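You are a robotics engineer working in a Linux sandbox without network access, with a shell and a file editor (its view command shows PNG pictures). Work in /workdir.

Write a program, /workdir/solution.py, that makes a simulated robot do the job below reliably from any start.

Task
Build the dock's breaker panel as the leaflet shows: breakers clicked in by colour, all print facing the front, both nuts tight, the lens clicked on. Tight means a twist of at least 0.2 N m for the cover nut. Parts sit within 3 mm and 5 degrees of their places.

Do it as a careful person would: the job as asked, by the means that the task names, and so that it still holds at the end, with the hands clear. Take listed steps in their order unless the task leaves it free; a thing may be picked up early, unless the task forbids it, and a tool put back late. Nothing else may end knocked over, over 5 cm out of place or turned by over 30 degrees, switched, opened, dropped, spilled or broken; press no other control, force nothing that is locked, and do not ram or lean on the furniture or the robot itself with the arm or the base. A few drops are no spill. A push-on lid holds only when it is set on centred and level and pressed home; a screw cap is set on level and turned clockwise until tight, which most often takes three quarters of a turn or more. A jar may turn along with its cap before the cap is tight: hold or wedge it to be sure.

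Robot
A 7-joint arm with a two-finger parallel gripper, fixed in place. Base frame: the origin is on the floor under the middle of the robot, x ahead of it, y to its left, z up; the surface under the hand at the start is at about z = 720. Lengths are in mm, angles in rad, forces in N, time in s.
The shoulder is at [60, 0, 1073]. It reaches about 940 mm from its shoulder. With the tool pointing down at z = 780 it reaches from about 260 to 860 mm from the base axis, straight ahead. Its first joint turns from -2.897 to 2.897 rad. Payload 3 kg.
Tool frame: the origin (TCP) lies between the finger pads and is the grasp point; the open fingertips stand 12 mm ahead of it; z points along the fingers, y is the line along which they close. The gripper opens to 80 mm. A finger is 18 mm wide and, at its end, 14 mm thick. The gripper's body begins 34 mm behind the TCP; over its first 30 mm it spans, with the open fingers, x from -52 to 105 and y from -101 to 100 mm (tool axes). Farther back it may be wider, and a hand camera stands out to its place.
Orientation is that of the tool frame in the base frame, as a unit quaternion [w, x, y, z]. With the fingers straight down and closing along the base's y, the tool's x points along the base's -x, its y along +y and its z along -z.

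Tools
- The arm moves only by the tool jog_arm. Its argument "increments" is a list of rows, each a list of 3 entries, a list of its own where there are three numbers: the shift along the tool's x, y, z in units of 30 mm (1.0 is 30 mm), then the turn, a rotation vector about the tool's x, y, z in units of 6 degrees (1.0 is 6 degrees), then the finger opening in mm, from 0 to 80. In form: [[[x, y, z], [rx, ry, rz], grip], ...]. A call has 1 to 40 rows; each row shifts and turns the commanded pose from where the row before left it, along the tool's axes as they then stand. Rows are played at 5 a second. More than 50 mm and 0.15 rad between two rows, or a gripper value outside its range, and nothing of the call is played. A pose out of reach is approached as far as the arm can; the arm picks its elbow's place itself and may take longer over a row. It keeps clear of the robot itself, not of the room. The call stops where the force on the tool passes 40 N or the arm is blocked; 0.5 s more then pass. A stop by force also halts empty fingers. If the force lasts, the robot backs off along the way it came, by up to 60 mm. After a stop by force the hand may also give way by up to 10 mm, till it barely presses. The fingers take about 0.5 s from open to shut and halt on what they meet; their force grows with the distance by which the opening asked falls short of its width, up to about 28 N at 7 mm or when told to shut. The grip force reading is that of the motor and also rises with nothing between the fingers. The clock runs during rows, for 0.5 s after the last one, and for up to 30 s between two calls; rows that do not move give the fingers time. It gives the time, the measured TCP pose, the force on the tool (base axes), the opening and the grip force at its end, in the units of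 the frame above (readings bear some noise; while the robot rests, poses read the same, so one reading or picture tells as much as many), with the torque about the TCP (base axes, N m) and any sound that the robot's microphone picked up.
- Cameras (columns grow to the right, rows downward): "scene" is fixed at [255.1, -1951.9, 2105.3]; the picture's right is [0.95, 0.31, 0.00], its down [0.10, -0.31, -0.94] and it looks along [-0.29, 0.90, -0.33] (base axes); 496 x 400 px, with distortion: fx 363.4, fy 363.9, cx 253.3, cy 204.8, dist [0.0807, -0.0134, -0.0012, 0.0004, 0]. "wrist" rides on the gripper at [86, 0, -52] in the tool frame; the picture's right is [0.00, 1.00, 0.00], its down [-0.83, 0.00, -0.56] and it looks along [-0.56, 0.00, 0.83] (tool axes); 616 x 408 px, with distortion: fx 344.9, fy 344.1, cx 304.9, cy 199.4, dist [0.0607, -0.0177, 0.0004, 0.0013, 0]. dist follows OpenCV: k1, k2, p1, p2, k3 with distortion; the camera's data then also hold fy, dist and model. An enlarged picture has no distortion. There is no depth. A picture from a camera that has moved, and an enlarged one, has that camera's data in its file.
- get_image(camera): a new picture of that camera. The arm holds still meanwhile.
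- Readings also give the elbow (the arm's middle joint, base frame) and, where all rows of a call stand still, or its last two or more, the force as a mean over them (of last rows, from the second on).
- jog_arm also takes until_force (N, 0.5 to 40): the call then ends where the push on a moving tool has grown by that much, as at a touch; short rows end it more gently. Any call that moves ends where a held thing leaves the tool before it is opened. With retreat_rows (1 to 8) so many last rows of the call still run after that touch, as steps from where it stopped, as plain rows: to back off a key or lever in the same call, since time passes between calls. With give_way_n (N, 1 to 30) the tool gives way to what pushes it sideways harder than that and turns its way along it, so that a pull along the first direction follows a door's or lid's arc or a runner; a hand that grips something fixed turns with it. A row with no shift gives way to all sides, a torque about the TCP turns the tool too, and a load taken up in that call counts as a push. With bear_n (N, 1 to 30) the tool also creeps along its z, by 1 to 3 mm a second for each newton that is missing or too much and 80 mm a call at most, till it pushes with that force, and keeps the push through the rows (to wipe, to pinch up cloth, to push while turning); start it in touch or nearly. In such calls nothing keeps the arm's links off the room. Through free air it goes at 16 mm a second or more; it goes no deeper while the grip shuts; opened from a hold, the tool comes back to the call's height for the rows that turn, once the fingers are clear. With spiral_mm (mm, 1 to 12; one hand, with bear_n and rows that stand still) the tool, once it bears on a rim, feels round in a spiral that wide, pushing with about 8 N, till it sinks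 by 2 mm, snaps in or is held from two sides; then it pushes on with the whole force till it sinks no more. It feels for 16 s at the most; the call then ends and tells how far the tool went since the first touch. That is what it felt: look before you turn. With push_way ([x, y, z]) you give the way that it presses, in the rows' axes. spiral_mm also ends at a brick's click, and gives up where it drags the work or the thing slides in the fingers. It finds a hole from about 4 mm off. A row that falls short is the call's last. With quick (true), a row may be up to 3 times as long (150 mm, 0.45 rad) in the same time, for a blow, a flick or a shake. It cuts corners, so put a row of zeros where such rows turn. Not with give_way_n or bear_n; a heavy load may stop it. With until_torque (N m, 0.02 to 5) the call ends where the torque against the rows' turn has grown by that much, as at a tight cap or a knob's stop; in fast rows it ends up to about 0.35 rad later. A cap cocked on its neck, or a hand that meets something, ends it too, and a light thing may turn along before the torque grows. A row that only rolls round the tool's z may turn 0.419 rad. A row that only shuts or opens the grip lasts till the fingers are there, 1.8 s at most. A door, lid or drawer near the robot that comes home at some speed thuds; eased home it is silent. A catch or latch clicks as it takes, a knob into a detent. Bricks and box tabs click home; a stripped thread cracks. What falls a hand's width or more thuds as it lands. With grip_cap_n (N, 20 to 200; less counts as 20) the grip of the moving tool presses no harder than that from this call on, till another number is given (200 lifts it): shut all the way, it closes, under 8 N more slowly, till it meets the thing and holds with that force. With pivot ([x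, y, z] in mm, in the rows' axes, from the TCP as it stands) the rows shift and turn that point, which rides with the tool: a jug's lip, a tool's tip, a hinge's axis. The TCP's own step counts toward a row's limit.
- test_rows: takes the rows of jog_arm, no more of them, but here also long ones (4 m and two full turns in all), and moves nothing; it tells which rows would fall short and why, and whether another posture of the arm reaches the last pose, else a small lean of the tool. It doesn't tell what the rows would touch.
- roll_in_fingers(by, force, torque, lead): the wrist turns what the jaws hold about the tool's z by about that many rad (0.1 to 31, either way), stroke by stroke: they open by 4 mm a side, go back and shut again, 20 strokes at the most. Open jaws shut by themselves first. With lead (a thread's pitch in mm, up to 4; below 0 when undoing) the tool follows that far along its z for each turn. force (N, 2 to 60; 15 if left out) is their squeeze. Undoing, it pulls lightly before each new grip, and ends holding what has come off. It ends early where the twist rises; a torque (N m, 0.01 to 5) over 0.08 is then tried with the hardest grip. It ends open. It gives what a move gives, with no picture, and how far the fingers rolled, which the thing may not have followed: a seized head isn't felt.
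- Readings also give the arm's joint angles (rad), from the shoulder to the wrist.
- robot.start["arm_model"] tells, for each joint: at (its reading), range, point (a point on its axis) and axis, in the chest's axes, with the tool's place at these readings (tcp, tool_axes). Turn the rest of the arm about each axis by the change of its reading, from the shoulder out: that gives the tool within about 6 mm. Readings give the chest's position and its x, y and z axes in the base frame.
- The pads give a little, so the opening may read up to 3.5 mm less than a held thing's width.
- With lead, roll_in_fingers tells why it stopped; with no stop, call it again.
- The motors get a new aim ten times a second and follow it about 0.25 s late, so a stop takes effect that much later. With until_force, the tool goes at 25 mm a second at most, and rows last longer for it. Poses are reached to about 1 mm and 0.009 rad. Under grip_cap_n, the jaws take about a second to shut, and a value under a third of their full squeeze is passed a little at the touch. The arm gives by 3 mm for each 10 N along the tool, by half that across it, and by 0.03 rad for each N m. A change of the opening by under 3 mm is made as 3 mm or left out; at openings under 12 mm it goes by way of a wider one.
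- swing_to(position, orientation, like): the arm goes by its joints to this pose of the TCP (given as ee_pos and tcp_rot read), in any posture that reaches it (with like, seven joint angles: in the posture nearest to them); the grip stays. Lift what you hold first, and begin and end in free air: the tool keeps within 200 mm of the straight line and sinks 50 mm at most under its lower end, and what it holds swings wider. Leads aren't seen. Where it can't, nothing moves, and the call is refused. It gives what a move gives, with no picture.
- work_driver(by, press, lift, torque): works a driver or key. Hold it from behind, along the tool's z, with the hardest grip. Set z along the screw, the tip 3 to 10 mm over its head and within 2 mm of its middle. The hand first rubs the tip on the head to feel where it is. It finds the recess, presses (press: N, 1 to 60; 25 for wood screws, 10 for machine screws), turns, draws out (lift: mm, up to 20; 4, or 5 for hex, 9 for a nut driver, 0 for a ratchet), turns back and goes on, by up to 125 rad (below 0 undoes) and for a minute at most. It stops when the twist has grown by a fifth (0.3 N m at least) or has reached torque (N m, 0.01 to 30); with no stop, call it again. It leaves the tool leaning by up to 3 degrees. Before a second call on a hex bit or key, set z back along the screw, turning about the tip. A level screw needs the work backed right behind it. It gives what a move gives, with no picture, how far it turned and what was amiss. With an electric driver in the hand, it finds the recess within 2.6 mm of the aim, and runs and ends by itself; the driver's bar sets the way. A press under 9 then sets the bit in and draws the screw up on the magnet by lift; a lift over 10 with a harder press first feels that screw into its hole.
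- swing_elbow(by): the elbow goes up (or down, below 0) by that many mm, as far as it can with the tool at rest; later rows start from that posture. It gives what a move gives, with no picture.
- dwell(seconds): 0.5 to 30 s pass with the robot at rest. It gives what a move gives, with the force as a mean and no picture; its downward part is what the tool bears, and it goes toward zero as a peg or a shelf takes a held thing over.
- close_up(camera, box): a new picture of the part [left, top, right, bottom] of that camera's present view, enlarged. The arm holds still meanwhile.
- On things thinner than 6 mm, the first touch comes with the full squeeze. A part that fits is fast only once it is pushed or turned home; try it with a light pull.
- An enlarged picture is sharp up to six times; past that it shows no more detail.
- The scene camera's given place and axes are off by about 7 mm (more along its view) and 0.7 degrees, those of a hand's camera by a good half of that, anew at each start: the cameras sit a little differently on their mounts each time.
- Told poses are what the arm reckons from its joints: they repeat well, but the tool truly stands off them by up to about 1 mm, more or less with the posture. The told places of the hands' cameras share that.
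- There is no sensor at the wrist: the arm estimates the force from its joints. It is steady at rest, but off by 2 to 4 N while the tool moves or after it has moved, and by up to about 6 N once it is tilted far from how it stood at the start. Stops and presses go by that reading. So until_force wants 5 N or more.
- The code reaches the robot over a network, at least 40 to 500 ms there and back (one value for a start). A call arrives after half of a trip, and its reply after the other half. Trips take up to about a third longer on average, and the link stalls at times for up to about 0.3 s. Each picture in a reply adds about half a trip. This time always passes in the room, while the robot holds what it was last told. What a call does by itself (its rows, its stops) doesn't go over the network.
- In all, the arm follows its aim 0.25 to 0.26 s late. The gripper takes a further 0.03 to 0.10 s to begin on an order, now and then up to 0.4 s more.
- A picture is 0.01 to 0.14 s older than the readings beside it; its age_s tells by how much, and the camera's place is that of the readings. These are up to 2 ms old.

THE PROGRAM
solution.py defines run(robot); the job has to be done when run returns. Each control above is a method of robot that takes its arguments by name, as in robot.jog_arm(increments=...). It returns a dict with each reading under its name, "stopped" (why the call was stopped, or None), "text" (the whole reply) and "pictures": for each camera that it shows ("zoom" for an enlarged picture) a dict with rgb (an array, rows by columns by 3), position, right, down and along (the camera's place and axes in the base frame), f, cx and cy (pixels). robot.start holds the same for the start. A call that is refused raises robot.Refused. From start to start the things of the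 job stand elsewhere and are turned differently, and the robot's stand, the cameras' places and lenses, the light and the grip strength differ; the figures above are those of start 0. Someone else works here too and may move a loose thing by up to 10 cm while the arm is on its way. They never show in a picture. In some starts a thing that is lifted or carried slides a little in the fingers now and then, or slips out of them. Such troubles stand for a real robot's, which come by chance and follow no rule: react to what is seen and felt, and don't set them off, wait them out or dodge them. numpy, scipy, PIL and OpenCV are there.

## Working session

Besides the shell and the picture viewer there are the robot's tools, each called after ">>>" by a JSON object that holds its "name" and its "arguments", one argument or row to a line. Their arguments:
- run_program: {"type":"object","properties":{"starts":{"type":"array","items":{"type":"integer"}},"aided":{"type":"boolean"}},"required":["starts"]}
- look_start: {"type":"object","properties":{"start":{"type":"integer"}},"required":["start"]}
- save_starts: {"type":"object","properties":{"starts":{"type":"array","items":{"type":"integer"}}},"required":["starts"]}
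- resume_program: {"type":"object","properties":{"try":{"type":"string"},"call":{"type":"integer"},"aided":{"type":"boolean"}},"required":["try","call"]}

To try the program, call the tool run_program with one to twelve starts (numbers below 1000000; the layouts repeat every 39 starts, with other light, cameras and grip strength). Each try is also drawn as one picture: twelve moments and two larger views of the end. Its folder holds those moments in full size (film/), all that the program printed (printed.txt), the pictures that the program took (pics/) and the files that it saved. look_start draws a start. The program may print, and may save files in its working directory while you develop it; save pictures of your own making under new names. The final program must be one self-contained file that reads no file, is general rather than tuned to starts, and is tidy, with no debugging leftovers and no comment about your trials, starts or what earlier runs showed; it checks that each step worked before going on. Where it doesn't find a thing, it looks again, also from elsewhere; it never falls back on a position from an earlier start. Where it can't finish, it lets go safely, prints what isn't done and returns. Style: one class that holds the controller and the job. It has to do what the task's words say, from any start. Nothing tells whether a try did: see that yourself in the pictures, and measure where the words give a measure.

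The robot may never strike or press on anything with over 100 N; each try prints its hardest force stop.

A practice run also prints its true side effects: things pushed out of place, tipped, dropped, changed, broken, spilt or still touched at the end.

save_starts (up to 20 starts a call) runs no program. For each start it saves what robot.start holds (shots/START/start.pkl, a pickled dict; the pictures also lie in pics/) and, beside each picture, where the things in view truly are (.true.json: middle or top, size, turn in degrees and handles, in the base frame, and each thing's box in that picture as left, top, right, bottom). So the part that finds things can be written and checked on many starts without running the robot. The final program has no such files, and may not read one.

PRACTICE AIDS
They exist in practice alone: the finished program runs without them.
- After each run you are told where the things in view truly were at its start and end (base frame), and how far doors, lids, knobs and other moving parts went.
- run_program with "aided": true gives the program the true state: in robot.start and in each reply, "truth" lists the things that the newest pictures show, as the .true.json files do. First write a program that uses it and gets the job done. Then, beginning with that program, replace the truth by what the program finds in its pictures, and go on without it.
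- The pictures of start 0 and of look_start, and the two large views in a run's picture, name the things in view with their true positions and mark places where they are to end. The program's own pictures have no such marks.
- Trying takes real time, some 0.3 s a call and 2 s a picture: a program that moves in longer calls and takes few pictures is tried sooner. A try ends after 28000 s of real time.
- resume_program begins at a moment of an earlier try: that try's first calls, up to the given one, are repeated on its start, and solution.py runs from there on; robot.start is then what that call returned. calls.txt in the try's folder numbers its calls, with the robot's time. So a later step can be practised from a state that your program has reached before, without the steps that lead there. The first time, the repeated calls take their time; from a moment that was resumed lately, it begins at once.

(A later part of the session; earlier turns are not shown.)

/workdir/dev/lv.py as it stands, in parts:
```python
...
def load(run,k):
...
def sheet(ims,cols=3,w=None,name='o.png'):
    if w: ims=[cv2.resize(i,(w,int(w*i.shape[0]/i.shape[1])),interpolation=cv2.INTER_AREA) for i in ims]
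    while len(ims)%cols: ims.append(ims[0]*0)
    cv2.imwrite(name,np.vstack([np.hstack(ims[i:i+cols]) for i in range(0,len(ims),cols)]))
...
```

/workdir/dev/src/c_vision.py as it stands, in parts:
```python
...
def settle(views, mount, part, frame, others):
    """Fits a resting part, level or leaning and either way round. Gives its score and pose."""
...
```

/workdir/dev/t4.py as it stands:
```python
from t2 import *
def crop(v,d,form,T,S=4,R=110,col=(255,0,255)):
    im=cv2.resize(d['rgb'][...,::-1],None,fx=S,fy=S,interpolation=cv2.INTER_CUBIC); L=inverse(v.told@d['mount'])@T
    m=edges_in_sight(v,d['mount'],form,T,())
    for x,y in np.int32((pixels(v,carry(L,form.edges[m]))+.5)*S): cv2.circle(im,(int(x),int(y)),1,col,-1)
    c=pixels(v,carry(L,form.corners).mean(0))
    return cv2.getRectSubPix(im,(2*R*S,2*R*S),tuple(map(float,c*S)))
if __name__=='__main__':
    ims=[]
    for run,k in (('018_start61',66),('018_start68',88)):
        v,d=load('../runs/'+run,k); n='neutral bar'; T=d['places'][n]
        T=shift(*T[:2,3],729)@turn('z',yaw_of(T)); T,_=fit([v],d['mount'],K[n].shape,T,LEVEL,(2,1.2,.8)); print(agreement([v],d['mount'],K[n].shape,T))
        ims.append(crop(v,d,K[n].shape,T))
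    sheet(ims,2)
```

View /workdir/dev/o.png

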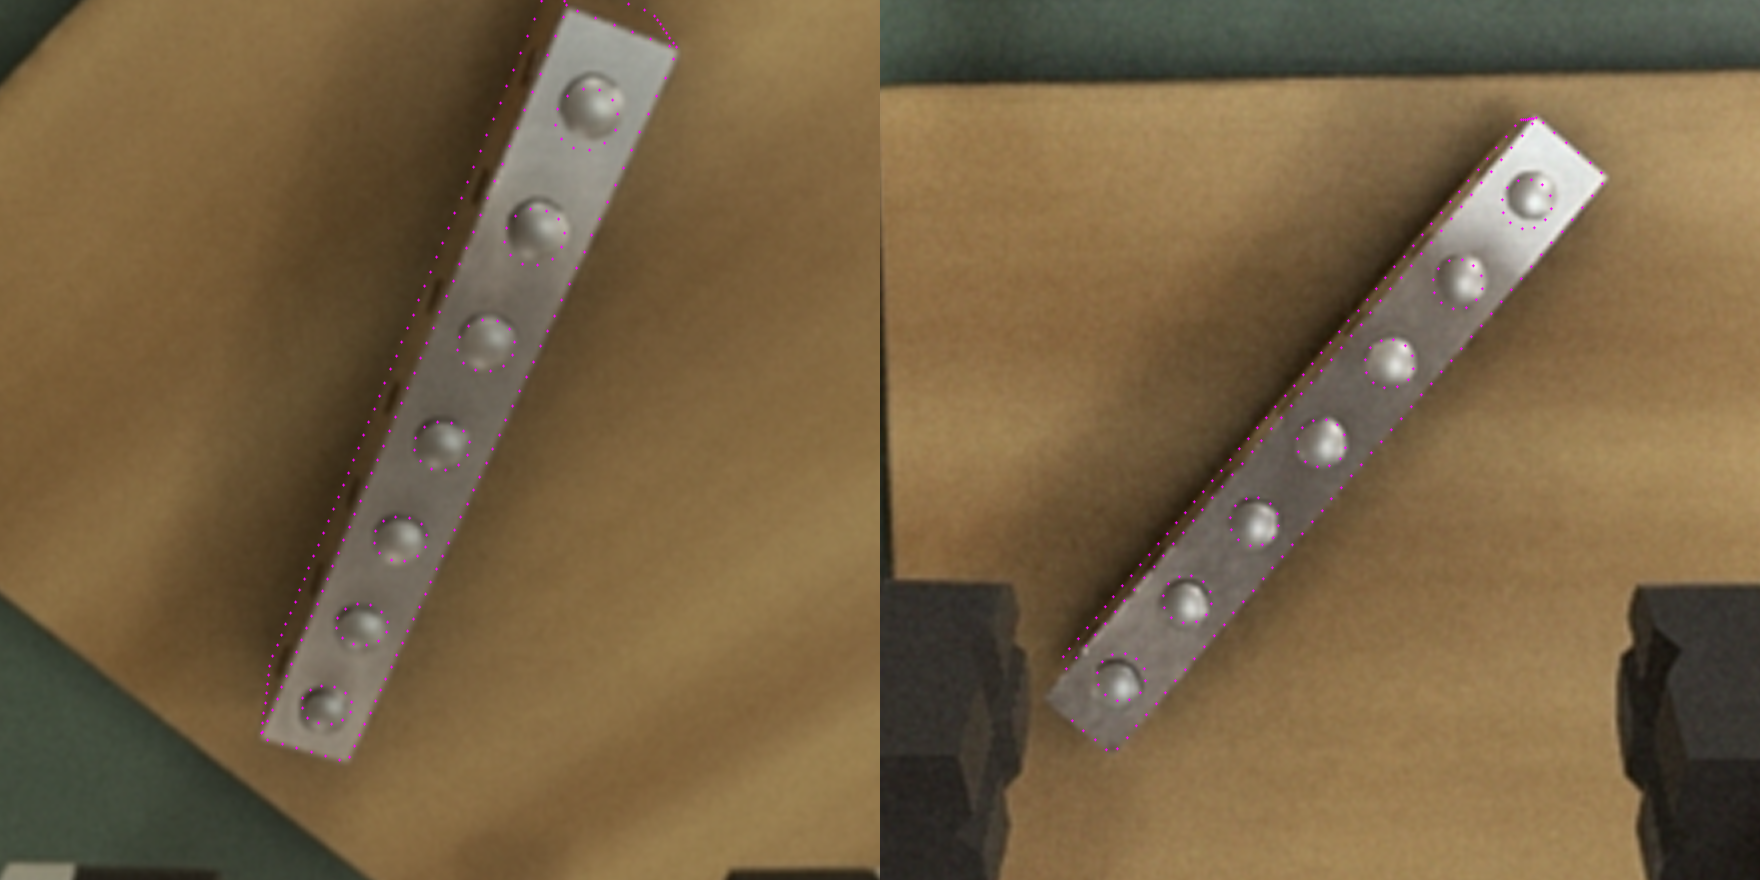

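View /workdir/dev/o2.png

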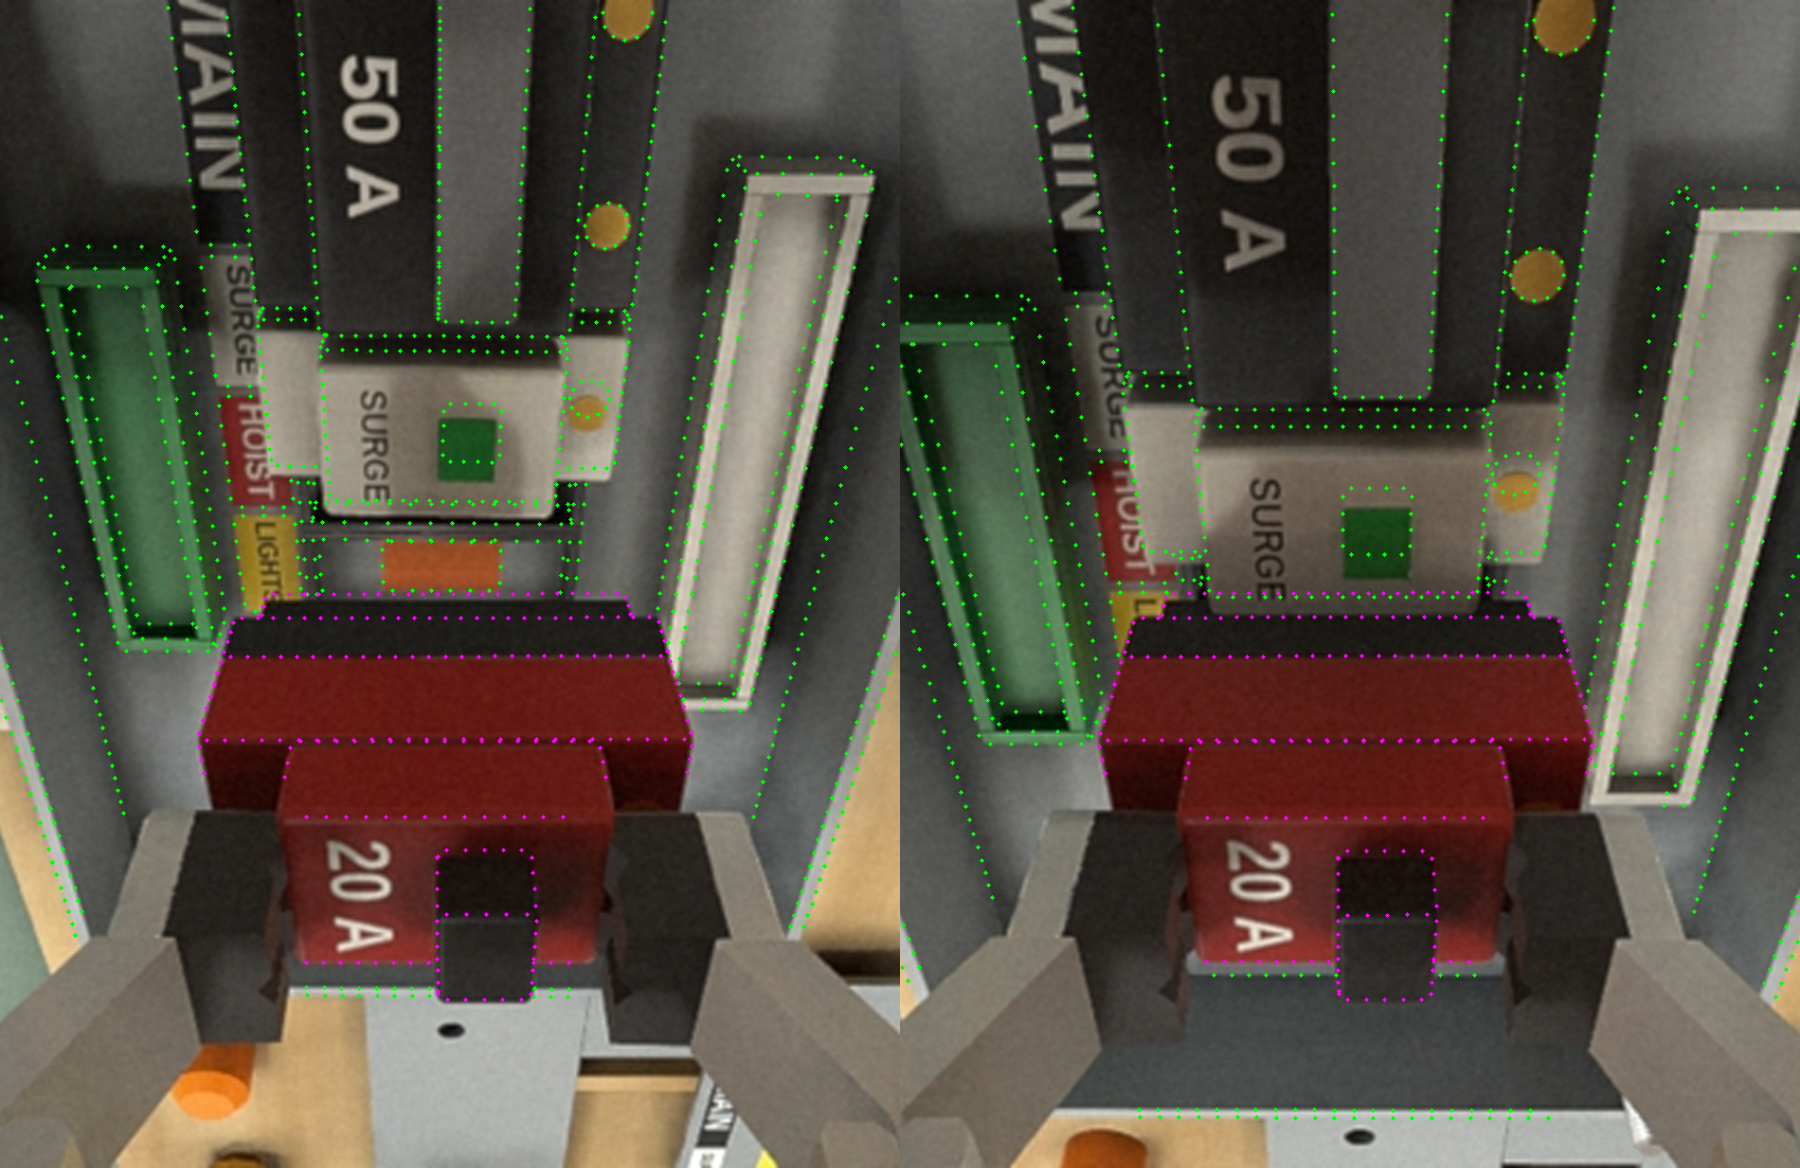

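```bash
cd /workdir/dev; cat > tab.py <<'EOF'
import sys,re,glob,collections
T=collections.defaultdict(list)
for f in sorted(sum((glob.glob(f'../runs/{a}*/log.txt') for a in sys.argv[1:]),[])):
    name=None; ins=False; cur=None
    for l in open(f):
        l=l.strip()
        if l.startswith('install '): name=l[8:].split(' t=')[0]
        if l.startswith('insert '): cur=[f.split('start')[1][:-8]]; T[name].append(cur)
        if l.startswith('over [') and cur is not None: v=[float(x) for x in l[6:-1].split()]; cur.append('%.1f'%v[2] if len(cur)>1 or v[2]<3.6 or 'nut' in name else '(%.1f %.1f %.1f)'%tuple(v[:3]))
        if l.startswith('off seat') and cur is not None:
            v=[float(x) for x in l[10:].split(']')[0].split()]
            if abs(v[0])>1 or abs(v[1])>1 or max(map(abs,v[3:5]))>1.7: cur.append('off[%.1f %.1f %.1f|%.1f %.1f]'%tuple(v[:5]))
for n,r in T.items(): print(n,':',' ; '.join(c[0]+'='+' '.join(c[1:]) for c in r))
EOF
python tab.py 017 018
```

```text
main breaker : 28=(-0.2 0.0 7.2) 2.3 ; 3=0.9 ; 40=(0.4 -0.0 4.6) 4.5 ; 41=1.1 ; 54=(0.5 -0.1 6.7) 2.4 ; 60=(-0.6 -0.0 5.8) 1.6 ; 61=1.9 ; 62=2.1 ; 68=1.6 ; 69=1.7
surge module : 28=(-0.1 0.1 5.7) 0.9 ; 3=(-0.2 -0.4 8.1) 4.5 7.8 3.6 5.2 3.4 ; 40=(-0.3 0.8 7.6) 4.0 ; 41=(0.8 -0.2 8.3) 5.0 ; 60=(-0.1 0.3 5.5) 4.1 ; 61=(-0.2 -0.5 6.5) 4.5 ; 62=(-0.5 -0.2 6.1) 4.0 ; 68=(1.6 0.1 7.1) 6.3 8.2 6.0 8.2 4.2 off[2.2 -0.0 1.6|1.0 -1.0] ; 69=(0.6 0.2 5.8) 4.0
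red breaker : 28=1.8 ; 3=(0.2 0.3 6.3) 2.4 ; 40=1.9 ; 41=-2.2 ; 60=(0.6 0.5 6.9) 2.4 ; 61=1.8 ; 62=(-0.2 0.7 6.4) 1.8 ; 68=-0.1 2.1 1.7 ; 69=2.0
yellow breaker : 28=2.0 ; 3=(0.3 0.3 6.9) 2.3 ; 40=1.4 ; 41=2.3 off[0.4 -0.0 2.0|0.1 2.0] ; 60=2.0 ; 61=(0.2 -0.2 7.2) 2.4 off[0.1 0.2 1.3|0.2 1.9] ; 62=1.9 ; 68=(-0.4 0.2 7.0) 2.1 off[-0.2 0.5 0.9|1.1 1.9] ; 69=1.2
blue breaker : 28=2.0 ; 3=(0.0 -0.4 5.8) 0.6 ; 40=1.3 ; 41=2.0 ; 60=1.9 ; 61=2.0 ; 62=1.1 ; 68=1.3 ; 69=2.0
green breaker : 28=1.9 ; 3=0.9 ; 40=1.1 ; 41=1.9 ; 60=1.8 ; 61=1.8 ; 62=1.0 ; 68=(-0.1 0.2 6.3) 2.1 off[-0.4 0.4 0.8|0.9 2.5] ; 69=(-0.1 -0.2 6.4) 1.8
ground bar : 28=0.7 1.0 ; 3=0.3 1.4 ; 40=0.7 0.9 off[-1.2 0.5 1.3|-0.0 0.2] ; 41=1.4 1.7 ; 60=0.6 0.9 off[-1.2 0.6 1.5|0.1 0.3] ; 61=(0.2 0.7 5.2) -0.2 0.4 ; 62=0.8 0.8 ; 68=1.1 1.5 ; 69=0.6 1.0
neutral bar : 28=0.3 1.3 off[-1.6 0.1 1.4|-0.1 -1.1] ; 3=0.8 0.8 off[-1.4 0.3 1.4|-0.1 -0.8] ; 40=0.7 0.9 off[-1.3 0.2 1.1|-0.2 -1.0] ; 41=(0.8 0.4 6.9) 6.9 1.5 1.4 off[-1.3 -0.6 2.0|-0.4 -0.4] ; 60= ; 61=1.1 1.1 ; 62=(0.5 0.4 3.6) 2.0 1.4 ; 68=1.1 1.1 ; 69=(0.6 -0.1 4.5) 1.5 2.3
cover : 28=(-0.4 0.3 17.4) -0.1 0.0 ; 3=0.5 -0.1 ; 40=0.1 -0.4 ; 61=0.1 -0.2 ; 62=0.1 0.2 ; 68=(0.6 -0.0 14.7) -1.9 -0.2 ; 69=0.2 0.3
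front nut : 28=5.8 5.8 ; 3=6.3 6.3 ; 40=5.8 5.8 ; 61=5.9 5.6 ; 62=5.6 5.7 ; 68=5.8 6.0 ; 69=8.2 8.1 off[-1.4 -1.2 7.8|-0.1 0.5]
back nut : 28=6.1 6.1 ; 3=6.3 6.5 ; 61=5.4 5.4 ; 62=6.1 6.0 ; 68=5.4 5.9 ; 69=6.2 6.0
lens : 28=1.3 off[0.2 1.6 -2.2|0.4 -0.3] ; 3=1.2 ; 61=1.2 ; 62=1.7 off[0.4 1.1 -0.2|0.2 0.1] ; 68=1.6 ; 69=1.3
```

```bash
cd /workdir/dev; cat > t5.py <<'EOF'
from t4 import *
ims=[]
for run,k,n in (('018_start41',41,'surge module'),('017_start3',54,'surge module'),('018_start68',53,'red breaker'),('017_start3',56,'surge module'),('018_start54',62,'surge module'),('018_start54',48,'surge module')):
    v,d=load('../runs/'+run,k); T=d['places'][n]
    s,T=settle([v],d['mount'],K[n],T,()); print(s)
    ims.append(crop(v,d,K[n].shape,T,4,75))
sheet(ims,3)
EOF
python t5.py
```

```text
0.6625450437715671
0.7042097436685475
0.657492790206965
0.597180516451263
0.29173984942297104
0.670182893220143
```

View /workdir/dev/o.png

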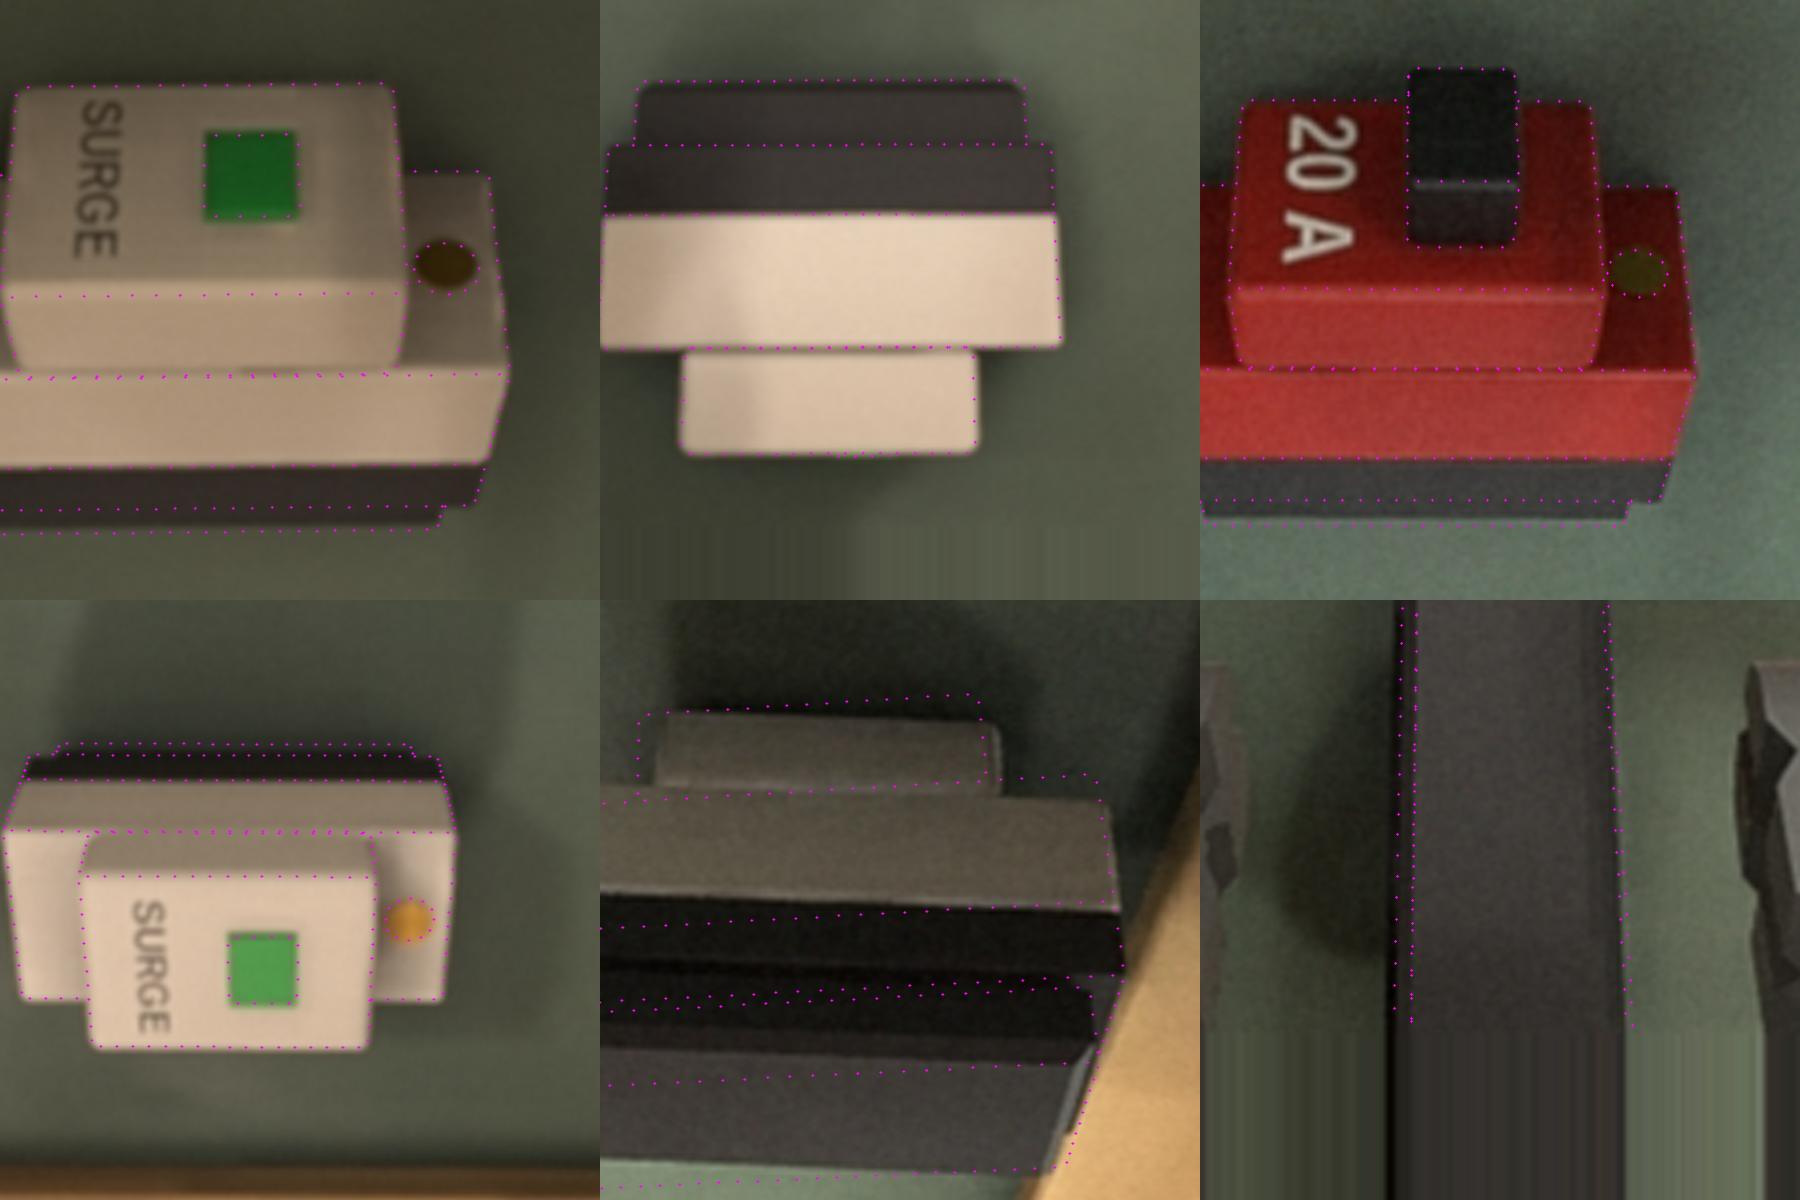

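```bash
cd /workdir/dev && wc -l src/*.py && cat mk.sh && cat src/a_geometry.py src/b_parts.py
```

```text
  196 src/a_geometry.py
  197 src/b_parts.py
  360 src/c_vision.py
   55 src/d_arm.py
  145 src/e_plan.py
  435 src/f_job.py
 1388 total
#!/bin/bash
cd /workdir/dev; cat src/*.py $@ > ../solution.py
"""Builds the dock's breaker panel.

Every part is a known shape. The hand camera is calibrated on the case, the
shapes are fitted to its pictures, and each part is carried to its place by
the grasp that a height map of the table and the arm's reach allow.
Lengths are in mm and angles in degrees; a pose is a 4 x 4 matrix.
"""
from collections import namedtuple
from contextlib import suppress

import cv2
import numpy as np
from scipy.spatial.transform import Rotation


# ------------------------------------------------------------------ poses

def turn(axis, degrees):
    """A pose that only turns, about the axis 'x', 'y' or 'z'."""
    return pose(axes=Rotation.from_euler(axis, degrees, degrees=True).as_matrix())


def shift(x=0.0, y=0.0, z=0.0):
    """A pose that only shifts."""
    return pose((x, y, z))


def pose(position=(0, 0, 0), axes=np.eye(3)):
    result = np.eye(4)
    result[:3, :3], result[:3, 3] = axes, position
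    return result


def nudge(step):
    """The pose of a small step: a shift and a rotation vector in rad."""
    return pose(step[:3], Rotation.from_rotvec(step[3:]).as_matrix())


def inverse(frame):
    return np.linalg.inv(frame)


def carry(frames, points):
    """Points given in a frame, or in each of a stack of frames, in its parent."""
    return points @ np.swapaxes(frames[..., :3, :3], -1, -2) + frames[..., None, :3, 3]


def unit(vectors):
    return vectors / (np.linalg.norm(vectors, axis=-1, keepdims=True) + 1e-12)


def wrap(degrees, middle=0.0):
    return (degrees - middle + 180) % 360 - 180 + middle


def yaw_of(frame):
    return np.degrees(np.arctan2(frame[1, 0], frame[0, 0]))


def tilt_of(frames):
    """The angle between a pose's z and the vertical, up or down."""
    return np.degrees(np.arccos(np.minimum(np.abs(frames[..., 2, 2]), 1)))


def gap_between(first, second):
    """The distance and the angle between two poses."""
    cosine = (np.trace(first[:3, :3].T @ second[:3, :3]) - 1) / 2
    return (np.linalg.norm(first[:3, 3] - second[:3, 3]),
            np.degrees(np.arccos(np.clip(cosine, -1, 1))))


UP = np.array([0.0, 0.0, 1.0])
FINGERS_DOWN = turn('y', 180)
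CAMERA = shift(86, 0, -52) @ turn('y', -34.2) @ turn('z', 90)


# ----------------------------------------------------------------- shapes

Solid = namedtuple('Solid', 'low high paint planes')
Shape = namedtuple('Shape', 'solids edges tangents flanks spots normals paints corners')


def solid(outline, bottom, top, paint, top_outline=None):
    """A convex body between two level outlines."""
    top_outline = outline if top_outline is None else top_outline
    low = np.c_[outline, np.full(len(outline), bottom)]
    high = np.c_[top_outline, np.full(len(outline), top)]
    sides = unit(np.cross(np.roll(low, -1, 0) - low, high - low))
    planes = np.r_[np.c_[sides, (sides * low).sum(1)], [[0, 0, 1, top], [0, 0, -1, -bottom]]]
    return Solid(low, high, paint, planes)


def block(width, depth, bottom, top, paint, at=(0, 0)):
    square = np.array([[-1, -1], [1, -1], [1, 1], [-1, 1]]) / 2
    return solid(square * (width, depth) + at, bottom, top, paint)


def drum(radius, bottom, top, paint, at=(0, 0), top_radius=None, sides=12):
    angles = (np.arange(sides) + 0.5) * 2 * np.pi / sides
    circle = np.c_[np.cos(angles), np.sin(angles)]
    return solid(circle * radius + at, bottom, top, paint, circle * (top_radius or radius) + at)


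def walls(width, depth, thickness, bottom, top, paint, at=(0, 0)):
    """Four walls round a hollow of the given size."""
    return [part for side in (-0.5, 0.5) for part in (
        block(thickness, depth, bottom, top, paint, (at[0] + side * (width + thickness), at[1])),
        block(width + 2 * thickness, thickness, bottom, top, paint,
              (at[0], at[1] + side * (depth + thickness))))]


def paint_inside(solids, points):
    """The paint of the solid that holds each point; '' in the air."""
    found = np.full(len(points), '', dtype='U8')
    for body in solids:
        found[(points @ body.planes[:, :3].T < body.planes[:, 3]).all(1)] = body.paint
    return found


def edge_points(body, solids, spacing):
    """Points on those edges of a solid that show, with tangents and flanks.

    The flanks are the normals of the two faces at an edge of a round side,
    which shows only as an outline; they are zero at a sharp edge.
    """
    count, normals = len(body.low), body.planes[:, :3]
    for k in range(count):
        after, before = (k + 1) % count, (k - 1) % count
        lines = [(body.high[k], body.high[after], normals[-2], False)]
        if body.high[k, 2] - body.low[k, 2] > 1.5:
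            lines += [(body.low[k], body.low[after], normals[-1], False),
                      (body.low[k], body.high[k], normals[before], count > 4)]
        for start, end, other, rounded in lines:
            steps = max(1, round(np.linalg.norm(end - start) / spacing))
            points = start + np.outer((np.arange(steps) + 0.5) / steps, end - start)
            first, second = (paint_inside(solids, points + 0.02 * side * (normals[k] - other))
                             for side in (1, -1))
            outer = paint_inside(solids, points + 0.02 * (normals[k] + other))
            flush = (outer == '') & ((first == body.paint) ^ (second == body.paint))
            buried = (outer != '') & (first != '') & (second != '')
            for point in points[~buried & (rounded | ~flush)]:
                yield point, unit(end - start), np.array([normals[k], other]) * rounded


def surface_points(body, solids, spacing):
    """Points on the open faces of a solid, with their normals and paint."""
    count = len(body.low)
    faces = [(body.low[k], body.low[(k + 1) % count], body.high[k], body.high[(k + 1) % count])
             for k in range(count)]
    faces += [ring[[0, count // 4, 3 * count // 4, count // 2]] for ring in (body.high, body.low)]
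    for (a, b, c, d), normal in zip(faces, body.planes[:, :3]):
        steps = [round(np.linalg.norm(end - a) / spacing + 0.2) for end in (b, c)]
        s, t = (grid.reshape(-1, 1) for grid in np.meshgrid(
            *[(np.arange(n) + 0.5) / max(n, 1) for n in steps]))
        points = (a + s * (b - a)) * (1 - t) + (c + s * (d - c)) * t
        for point in points[paint_inside(solids, points + 0.02 * normal) == '']:
            yield point, normal, body.paint


def shape(solids, spacing=2.0):
    edges = [item for body in solids for item in edge_points(body, solids, spacing)]
    spots = [item for body in solids for item in surface_points(body, solids, 1.6 * spacing)]
    corners = np.concatenate([np.r_[body.low, body.high] for body in solids])
    return Shape(solids, *map(np.array, zip(*edges)), *map(np.array, zip(*spots)), corners)


def joined(form, other, offset):
    """A shape with another one added to it at an offset."""
    solids = [Solid(body.low + offset, body.high + offset, body.paint,
                    body.planes + np.outer(body.planes[:, :3] @ offset, (0, 0, 0, 1)))
              for body in other.solids]
    moved = other._replace(edges=other.edges + offset, spots=other.spots + offset,
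                           corners=other.corners + offset)
    return Shape(form.solids + solids, *map(np.concatenate, zip(form[1:], moved[1:])))


def middle_of(form, frame):
    return carry(frame, (form.corners.min(0) + form.corners.max(0))[None] / 2)[0]


def resting(form, rest):
    """The pose of a shape that lies so on the level z = 0, with its middle over the origin."""
    return shift(*-middle_of(form, rest)[:2], -carry(rest, form.corners)[:, 2].min()) @ rest


def hidden(solids, points, eye):
    """Which points the solids hide from the eye."""
    rays, result = unit(eye - points), np.zeros(len(points), bool)
    for body in solids:
        if body.high[0, 2] - body.low[0, 2] > 0.5:
            slope = rays @ body.planes[:, :3].T + 1e-9
            reach = (body.planes[:, 3] - 0.02 - points @ body.planes[:, :3].T) / slope
            enters = np.where(slope < 0, reach, 0).max(1)
            result |= enters < np.where(slope > 0, reach, np.inf).min(1)
    return result


# ------------------------------------------------------ the panel's parts
# The case's frame lies on the board under its middle: x to the right, y to
# the back. A part's frame lies under the middle of its foot, likewise.

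TABLE_Z, BOARD_Z = 720.0, 729.0
PITCH, FLOOR, POCKET, RIM = 25.4, 4.4, 10.8, 36.0
SLOTS = {'dark': -2.5 * PITCH, 'white': -PITCH, 'red': 0.0,
         'yellow': PITCH, 'blue': 2 * PITCH, 'green': 3 * PITCH}
STUDS = [(-103, -56), (103, 56)]
LAMP = (-95, 52)


def labels(y, depth, level):
    return [block(23.4 + PITCH * (paint == 'dark'), depth, level, level + 0.1, paint, (x, y))
            for paint, x in SLOTS.items()]


def case_solids():
    solids = [block(250, 160, 0, FLOOR, 'grey'), *walls(244, 154, 3, FLOOR, RIM, 'grey'),
              *labels(-35, 12, FLOOR)]
    for paint, x in SLOTS.items():
        solids += walls(21.6 + PITCH * (paint == 'dark'), 49.2, 1.9, FLOOR, 11.6, 'dark', (x, 0))
        solids.append(block(12, 24, FLOOR, FLOOR + 0.1, 'copper', (x, 0)))
    for length, y, paint in ((101.2, 55, 'white'), (71.2, -55, 'green')):
        solids += walls(length, 13.2, 3, FLOOR, 16, paint, (0, y))
        solids.append(block(length, 13.2, FLOOR, POCKET, paint, (0, y)))
    return solids + [drum(3, FLOOR, 52, 'grey', at) for at in STUDS]


def cover_solids():
    return [*(block(250, 61.6, 0, 3, 'grey', (0, y)) for y in (-49.2, 49.2)),
            *(block(35.2, 36.8, 0, 3, 'grey', (x, 0)) for x in (-107.4, 107.4)),
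            *(drum(3.6, 3, 3.1, 'dark', at) for at in STUDS), *labels(27, 10, 3),
            block(100, 24, 3, 3.1, 'yellow', (0, 56)), block(49, 11.6, 3, 26, 'dark', (0, -46)),
            drum(7.6, 3, 12, 'white', LAMP)]


def breaker_solids(paint):
    extra = PITCH * (paint == 'dark')
    if paint == 'white':
        top = block(9, 8, 41, 42.2, 'green', (0, 4))
    else:
        top = block(13.6 + extra, 9.5, 41, 48.8, 'grey' if extra else 'dark', (0, 4))
    return [block(20.4 + extra, 48, 0, 7.7, 'dark'), block(23.7 + extra, 53.6, 7.7, 15.6, 'dark'),
            block(23.7 + extra, 53.6, 15.6, 30.1, paint), block(23.3 + extra, 33.3, 30.1, 41, paint),
            top, *(drum(3.1, 30.1, 30.2, 'brass', (x, 22)) for x in {-extra / 2, extra / 2})]


def bar_solids(length, screws, paint):
    places = (np.arange(screws) - (screws - 1) / 2) * 13.55
    return [block(length, 12, 0, 16, paint), *(drum(3.3, 16, 17.4, 'steel', (x, 0)) for x in places)]


def nut_solids():
    return [drum(6, 0, 5, 'brass'), drum(13, 5, 16, 'brass'), drum(3.3, 16, 16.1, 'dark')]


def lens_solids():
    return [drum(12, 0, 13, 'orange', sides=24), drum(12, 13, 17, 'orange', top_radius=8, sides=24)]


def finger_solids(opening):
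    """The two fingers in the tool's frame, each a pad and a slanted shank."""
    solids = []
    for side in (-1, 1):
        pad = block(18, 14.5, -6, 12, 'dark', (0, side * (opening / 2 + 7.25)))
        root = block(21, 15, -34, -22, 'white', (0, side * (opening / 2 + 19)))
        solids += [pad, root, solid(root.low[:, :2], -22, -6, 'white', pad.low[:, :2])]
    return solids


def hand_solids():
    """The gripper's body, its camera and the wrist, in the tool's frame."""
    front, back = block(40, 202, -50, -34, 'white'), block(62, 204, -100, -50, 'white')
    return [solid(back.low[:, :2], -50, -34, 'white', front.low[:, :2]), back,
            block(24, 80, -85, -45, 'white', (-41, 0)), block(76, 32, -85, -66, 'white', (68, 0)),
            solid(block(32, 32, 0, 1, 'white', (90, 0)).low[:, :2], -66, -49, 'white',
                  block(4, 32, 0, 1, 'white', (94, 0)).low[:, :2]),
            drum(48, -220, -100, 'white')]


# Grasps give the tool's pose in a part's frame as it picks the part and as it then holds it,
# which differ where the shutting pads swivel the part; the opening before and after; and
# whether the part can be put in its seat so.
Grasps = namedtuple('Grasps', 'picks holds openings widths costs seating')


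def pinches(axes, width, centres, cost=0.0, seating=False, swivel=0):
    """Grasps that close along the y of some axes, with the fingertips a little past a centre."""
    angles = range(-35, 36, 5) if seating or swivel else range(0, 360, 5)
    ways = np.array([axes @ FINGERS_DOWN @ turn('y', angle) @ turn('z', flip)
                     for angle in angles for flip in (0, 180)])
    opening = min(width + 11 + 0.6 * abs(swivel), 80)
    return [(shift(*centre) @ swivelled @ way, shift(*centre) @ way, opening, width,
             cost + 0.15 * back + 0.2 * rank, seating)
            for swivelled in [turn('z', swivel)] for rank, centre in enumerate(centres)
            for back in ((3, 5, 7) if seating else (3, 6, 9, 12)) for way in ways @ shift(z=-back)]


ALONG_X, ALONG_Y, ALONG_Z = turn('z', 90), np.eye(4), turn('x', 90)


def breaker_grasps(width):
    return (pinches(ALONG_Y, 33.4, [(0, 0, 39.5)], seating=True)
            + pinches(ALONG_Y, 53.6, [(x, 0, z) for x in (0, -5, 5) for z in (19, 24)])
            + pinches(ALONG_X, width, [(0, 0, 22), (0, -14, 19), (0, 14, 19)], 1)
            + pinches(ALONG_Z, 41, [(0, -14, 20.5)], 2)
            + pinches(ALONG_Z, 30.1, [(0, -29, 15), (0, 29, 15)], 4))


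def bar_grasps(length):
    along = [(x * length, 0, 8) for x in (0, -0.4, 0.4)]
    grasps = (pinches(ALONG_Y, 12, [(0, 0, 17)], seating=True)
              + pinches(ALONG_Y, 12, along, 1) + pinches(ALONG_Z, 16, along, 1))
    for swivel in (-40, -20, 20, 40):
        grasps += pinches(ALONG_Y, 12, [(0, 0, 9)], abs(swivel) / 10, swivel=swivel)
    if length < 75:
        grasps += pinches(ALONG_X, length, [(0, 0, 15)], 2, seating=True)
        grasps += pinches(ALONG_X, length, [(0, 0, 8)], 1)
    return grasps


def round_grasps(width):
    return [grasp for yaw in range(0, 180, 30)
            for grasp in pinches(turn('z', yaw), width, [(0, 0, 13)], seating=True)
            + pinches(turn('z', yaw), width, [(0, 0, 9)], 1)]


# A part has a shape; the paint and the place of its most telling patch; the turn about its z
# that leaves it as it was; the ways it can rest, each with the number of quarter turns that it
# takes to stand it up; its grasps; its seat in the case; and the heights over the seat at which
# it meets what guides it, and at which it stops when it has gone in; and what then fixes it.
Part = namedtuple('Part', 'shape paint patch period rests grasps seat entry stop fixing')
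UPRIGHT, ON_SIDE, ON_END, UPSIDE_DOWN = np.eye(4), turn('y', 90), turn('x', 90), turn('x', 180)


def make_part(solids, paint, patch, period, rests, grasps, seat, entry, stop, fixing=None):
    spacing = 4 if len(solids) > 12 else 2
    return Part(shape(solids, spacing), paint, patch, period, [(UPRIGHT, 0), *rests],
                Grasps(*map(np.array, zip(*grasps))) if grasps else None, shift(*seat), entry, stop, fixing)


def make_parts():
    """The case and its parts, in the leaflet's order."""
    parts = {'case': make_part(case_solids(), 'green', (0, -55, 12), 360, [], [], (0, 0, 0), 0, 0)}
    for paint, x in SLOTS.items():
        name = {'dark': 'main breaker', 'white': 'surge module'}.get(paint, paint + ' breaker')
        parts[name] = make_part(
            breaker_solids(paint), paint, (0, 0, 28), 360, [(ON_SIDE, 1), (ON_END, 1), (UPSIDE_DOWN, 2)],
            breaker_grasps(23.7 + PITCH * (paint == 'dark')), (x, 0, FLOOR), 7.2, 1.3, 'click')
    for name, length, screws, paint, y, rests in (
            ('ground bar', 70, 5, 'brass', -55, [(ON_END, 1), (UPSIDE_DOWN, 2)]),
            ('neutral bar', 100, 7, 'steel', 55, [(ON_SIDE, 1), (ON_END, 2), (UPSIDE_DOWN, 2)])):
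        parts[name] = make_part(bar_solids(length, screws, paint), paint, (0, 0, 10), 180, rests,
                                bar_grasps(length), (0, y, POCKET), 5.2, 0.5)
    parts['cover'] = make_part(cover_solids(), 'yellow', (0, 56, 3), 360, [],
                               pinches(ALONG_Y, 11.6, [(0, -46, 15)], seating=True), (0, 0, RIM), 17, 0.5)
    rests = [(ON_END, 1), (UPSIDE_DOWN, 2)]
    for name, stud in zip(('front nut', 'back nut'), STUDS):
        parts[name] = make_part(nut_solids(), 'brass', (0, 0, 12), 30, rests, round_grasps(25),
                                (*stud, RIM + 3), 14, 6.5, 'thread')
    parts['lens'] = make_part(lens_solids(), 'orange', (0, 0, 10), 30, rests, round_grasps(23.5),
                              (*LAMP, RIM + 3), 10, 1.0, 'click')
    return parts


def with_part(case, part):
    """The case with a part in its seat; a coloured breaker becomes its telling patch."""
    case = case._replace(shape=joined(case.shape, part.shape, part.seat[:3, 3]))
    if part.paint in ('red', 'blue'):
        return case._replace(paint=part.paint, patch=part.seat[:3, 3] + part.patch)
    return case


def alike(part):
    """The turns that leave a part as it was."""
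    return np.array([turn('z', yaw) for yaw in range(0, 360, part.period)])


def nearest_twin(part, frame, other):
    """Of the poses in which a part looks the same, the one that is turned least from another.

    Front and back tell only on a part that stands.
    """
    twins = [*frame @ alike(part)] + [frame @ turn('z', 180)] * int(frame[2, 2] < 0.7)
    return min(twins, key=lambda twin: gap_between(twin, other)[1])


def seats_of(part, case):
    return case @ part.seat @ alike(part)[::3 if part.period < 90 else 1]


def turns_to_stand(part, frame):
    twins = frame @ np.r_[alike(part), [turn('z', 180)]]
    return max(part.rests, key=lambda item: (twins[:, 2, :3] @ item[0][2, :3]).max())[1]
```

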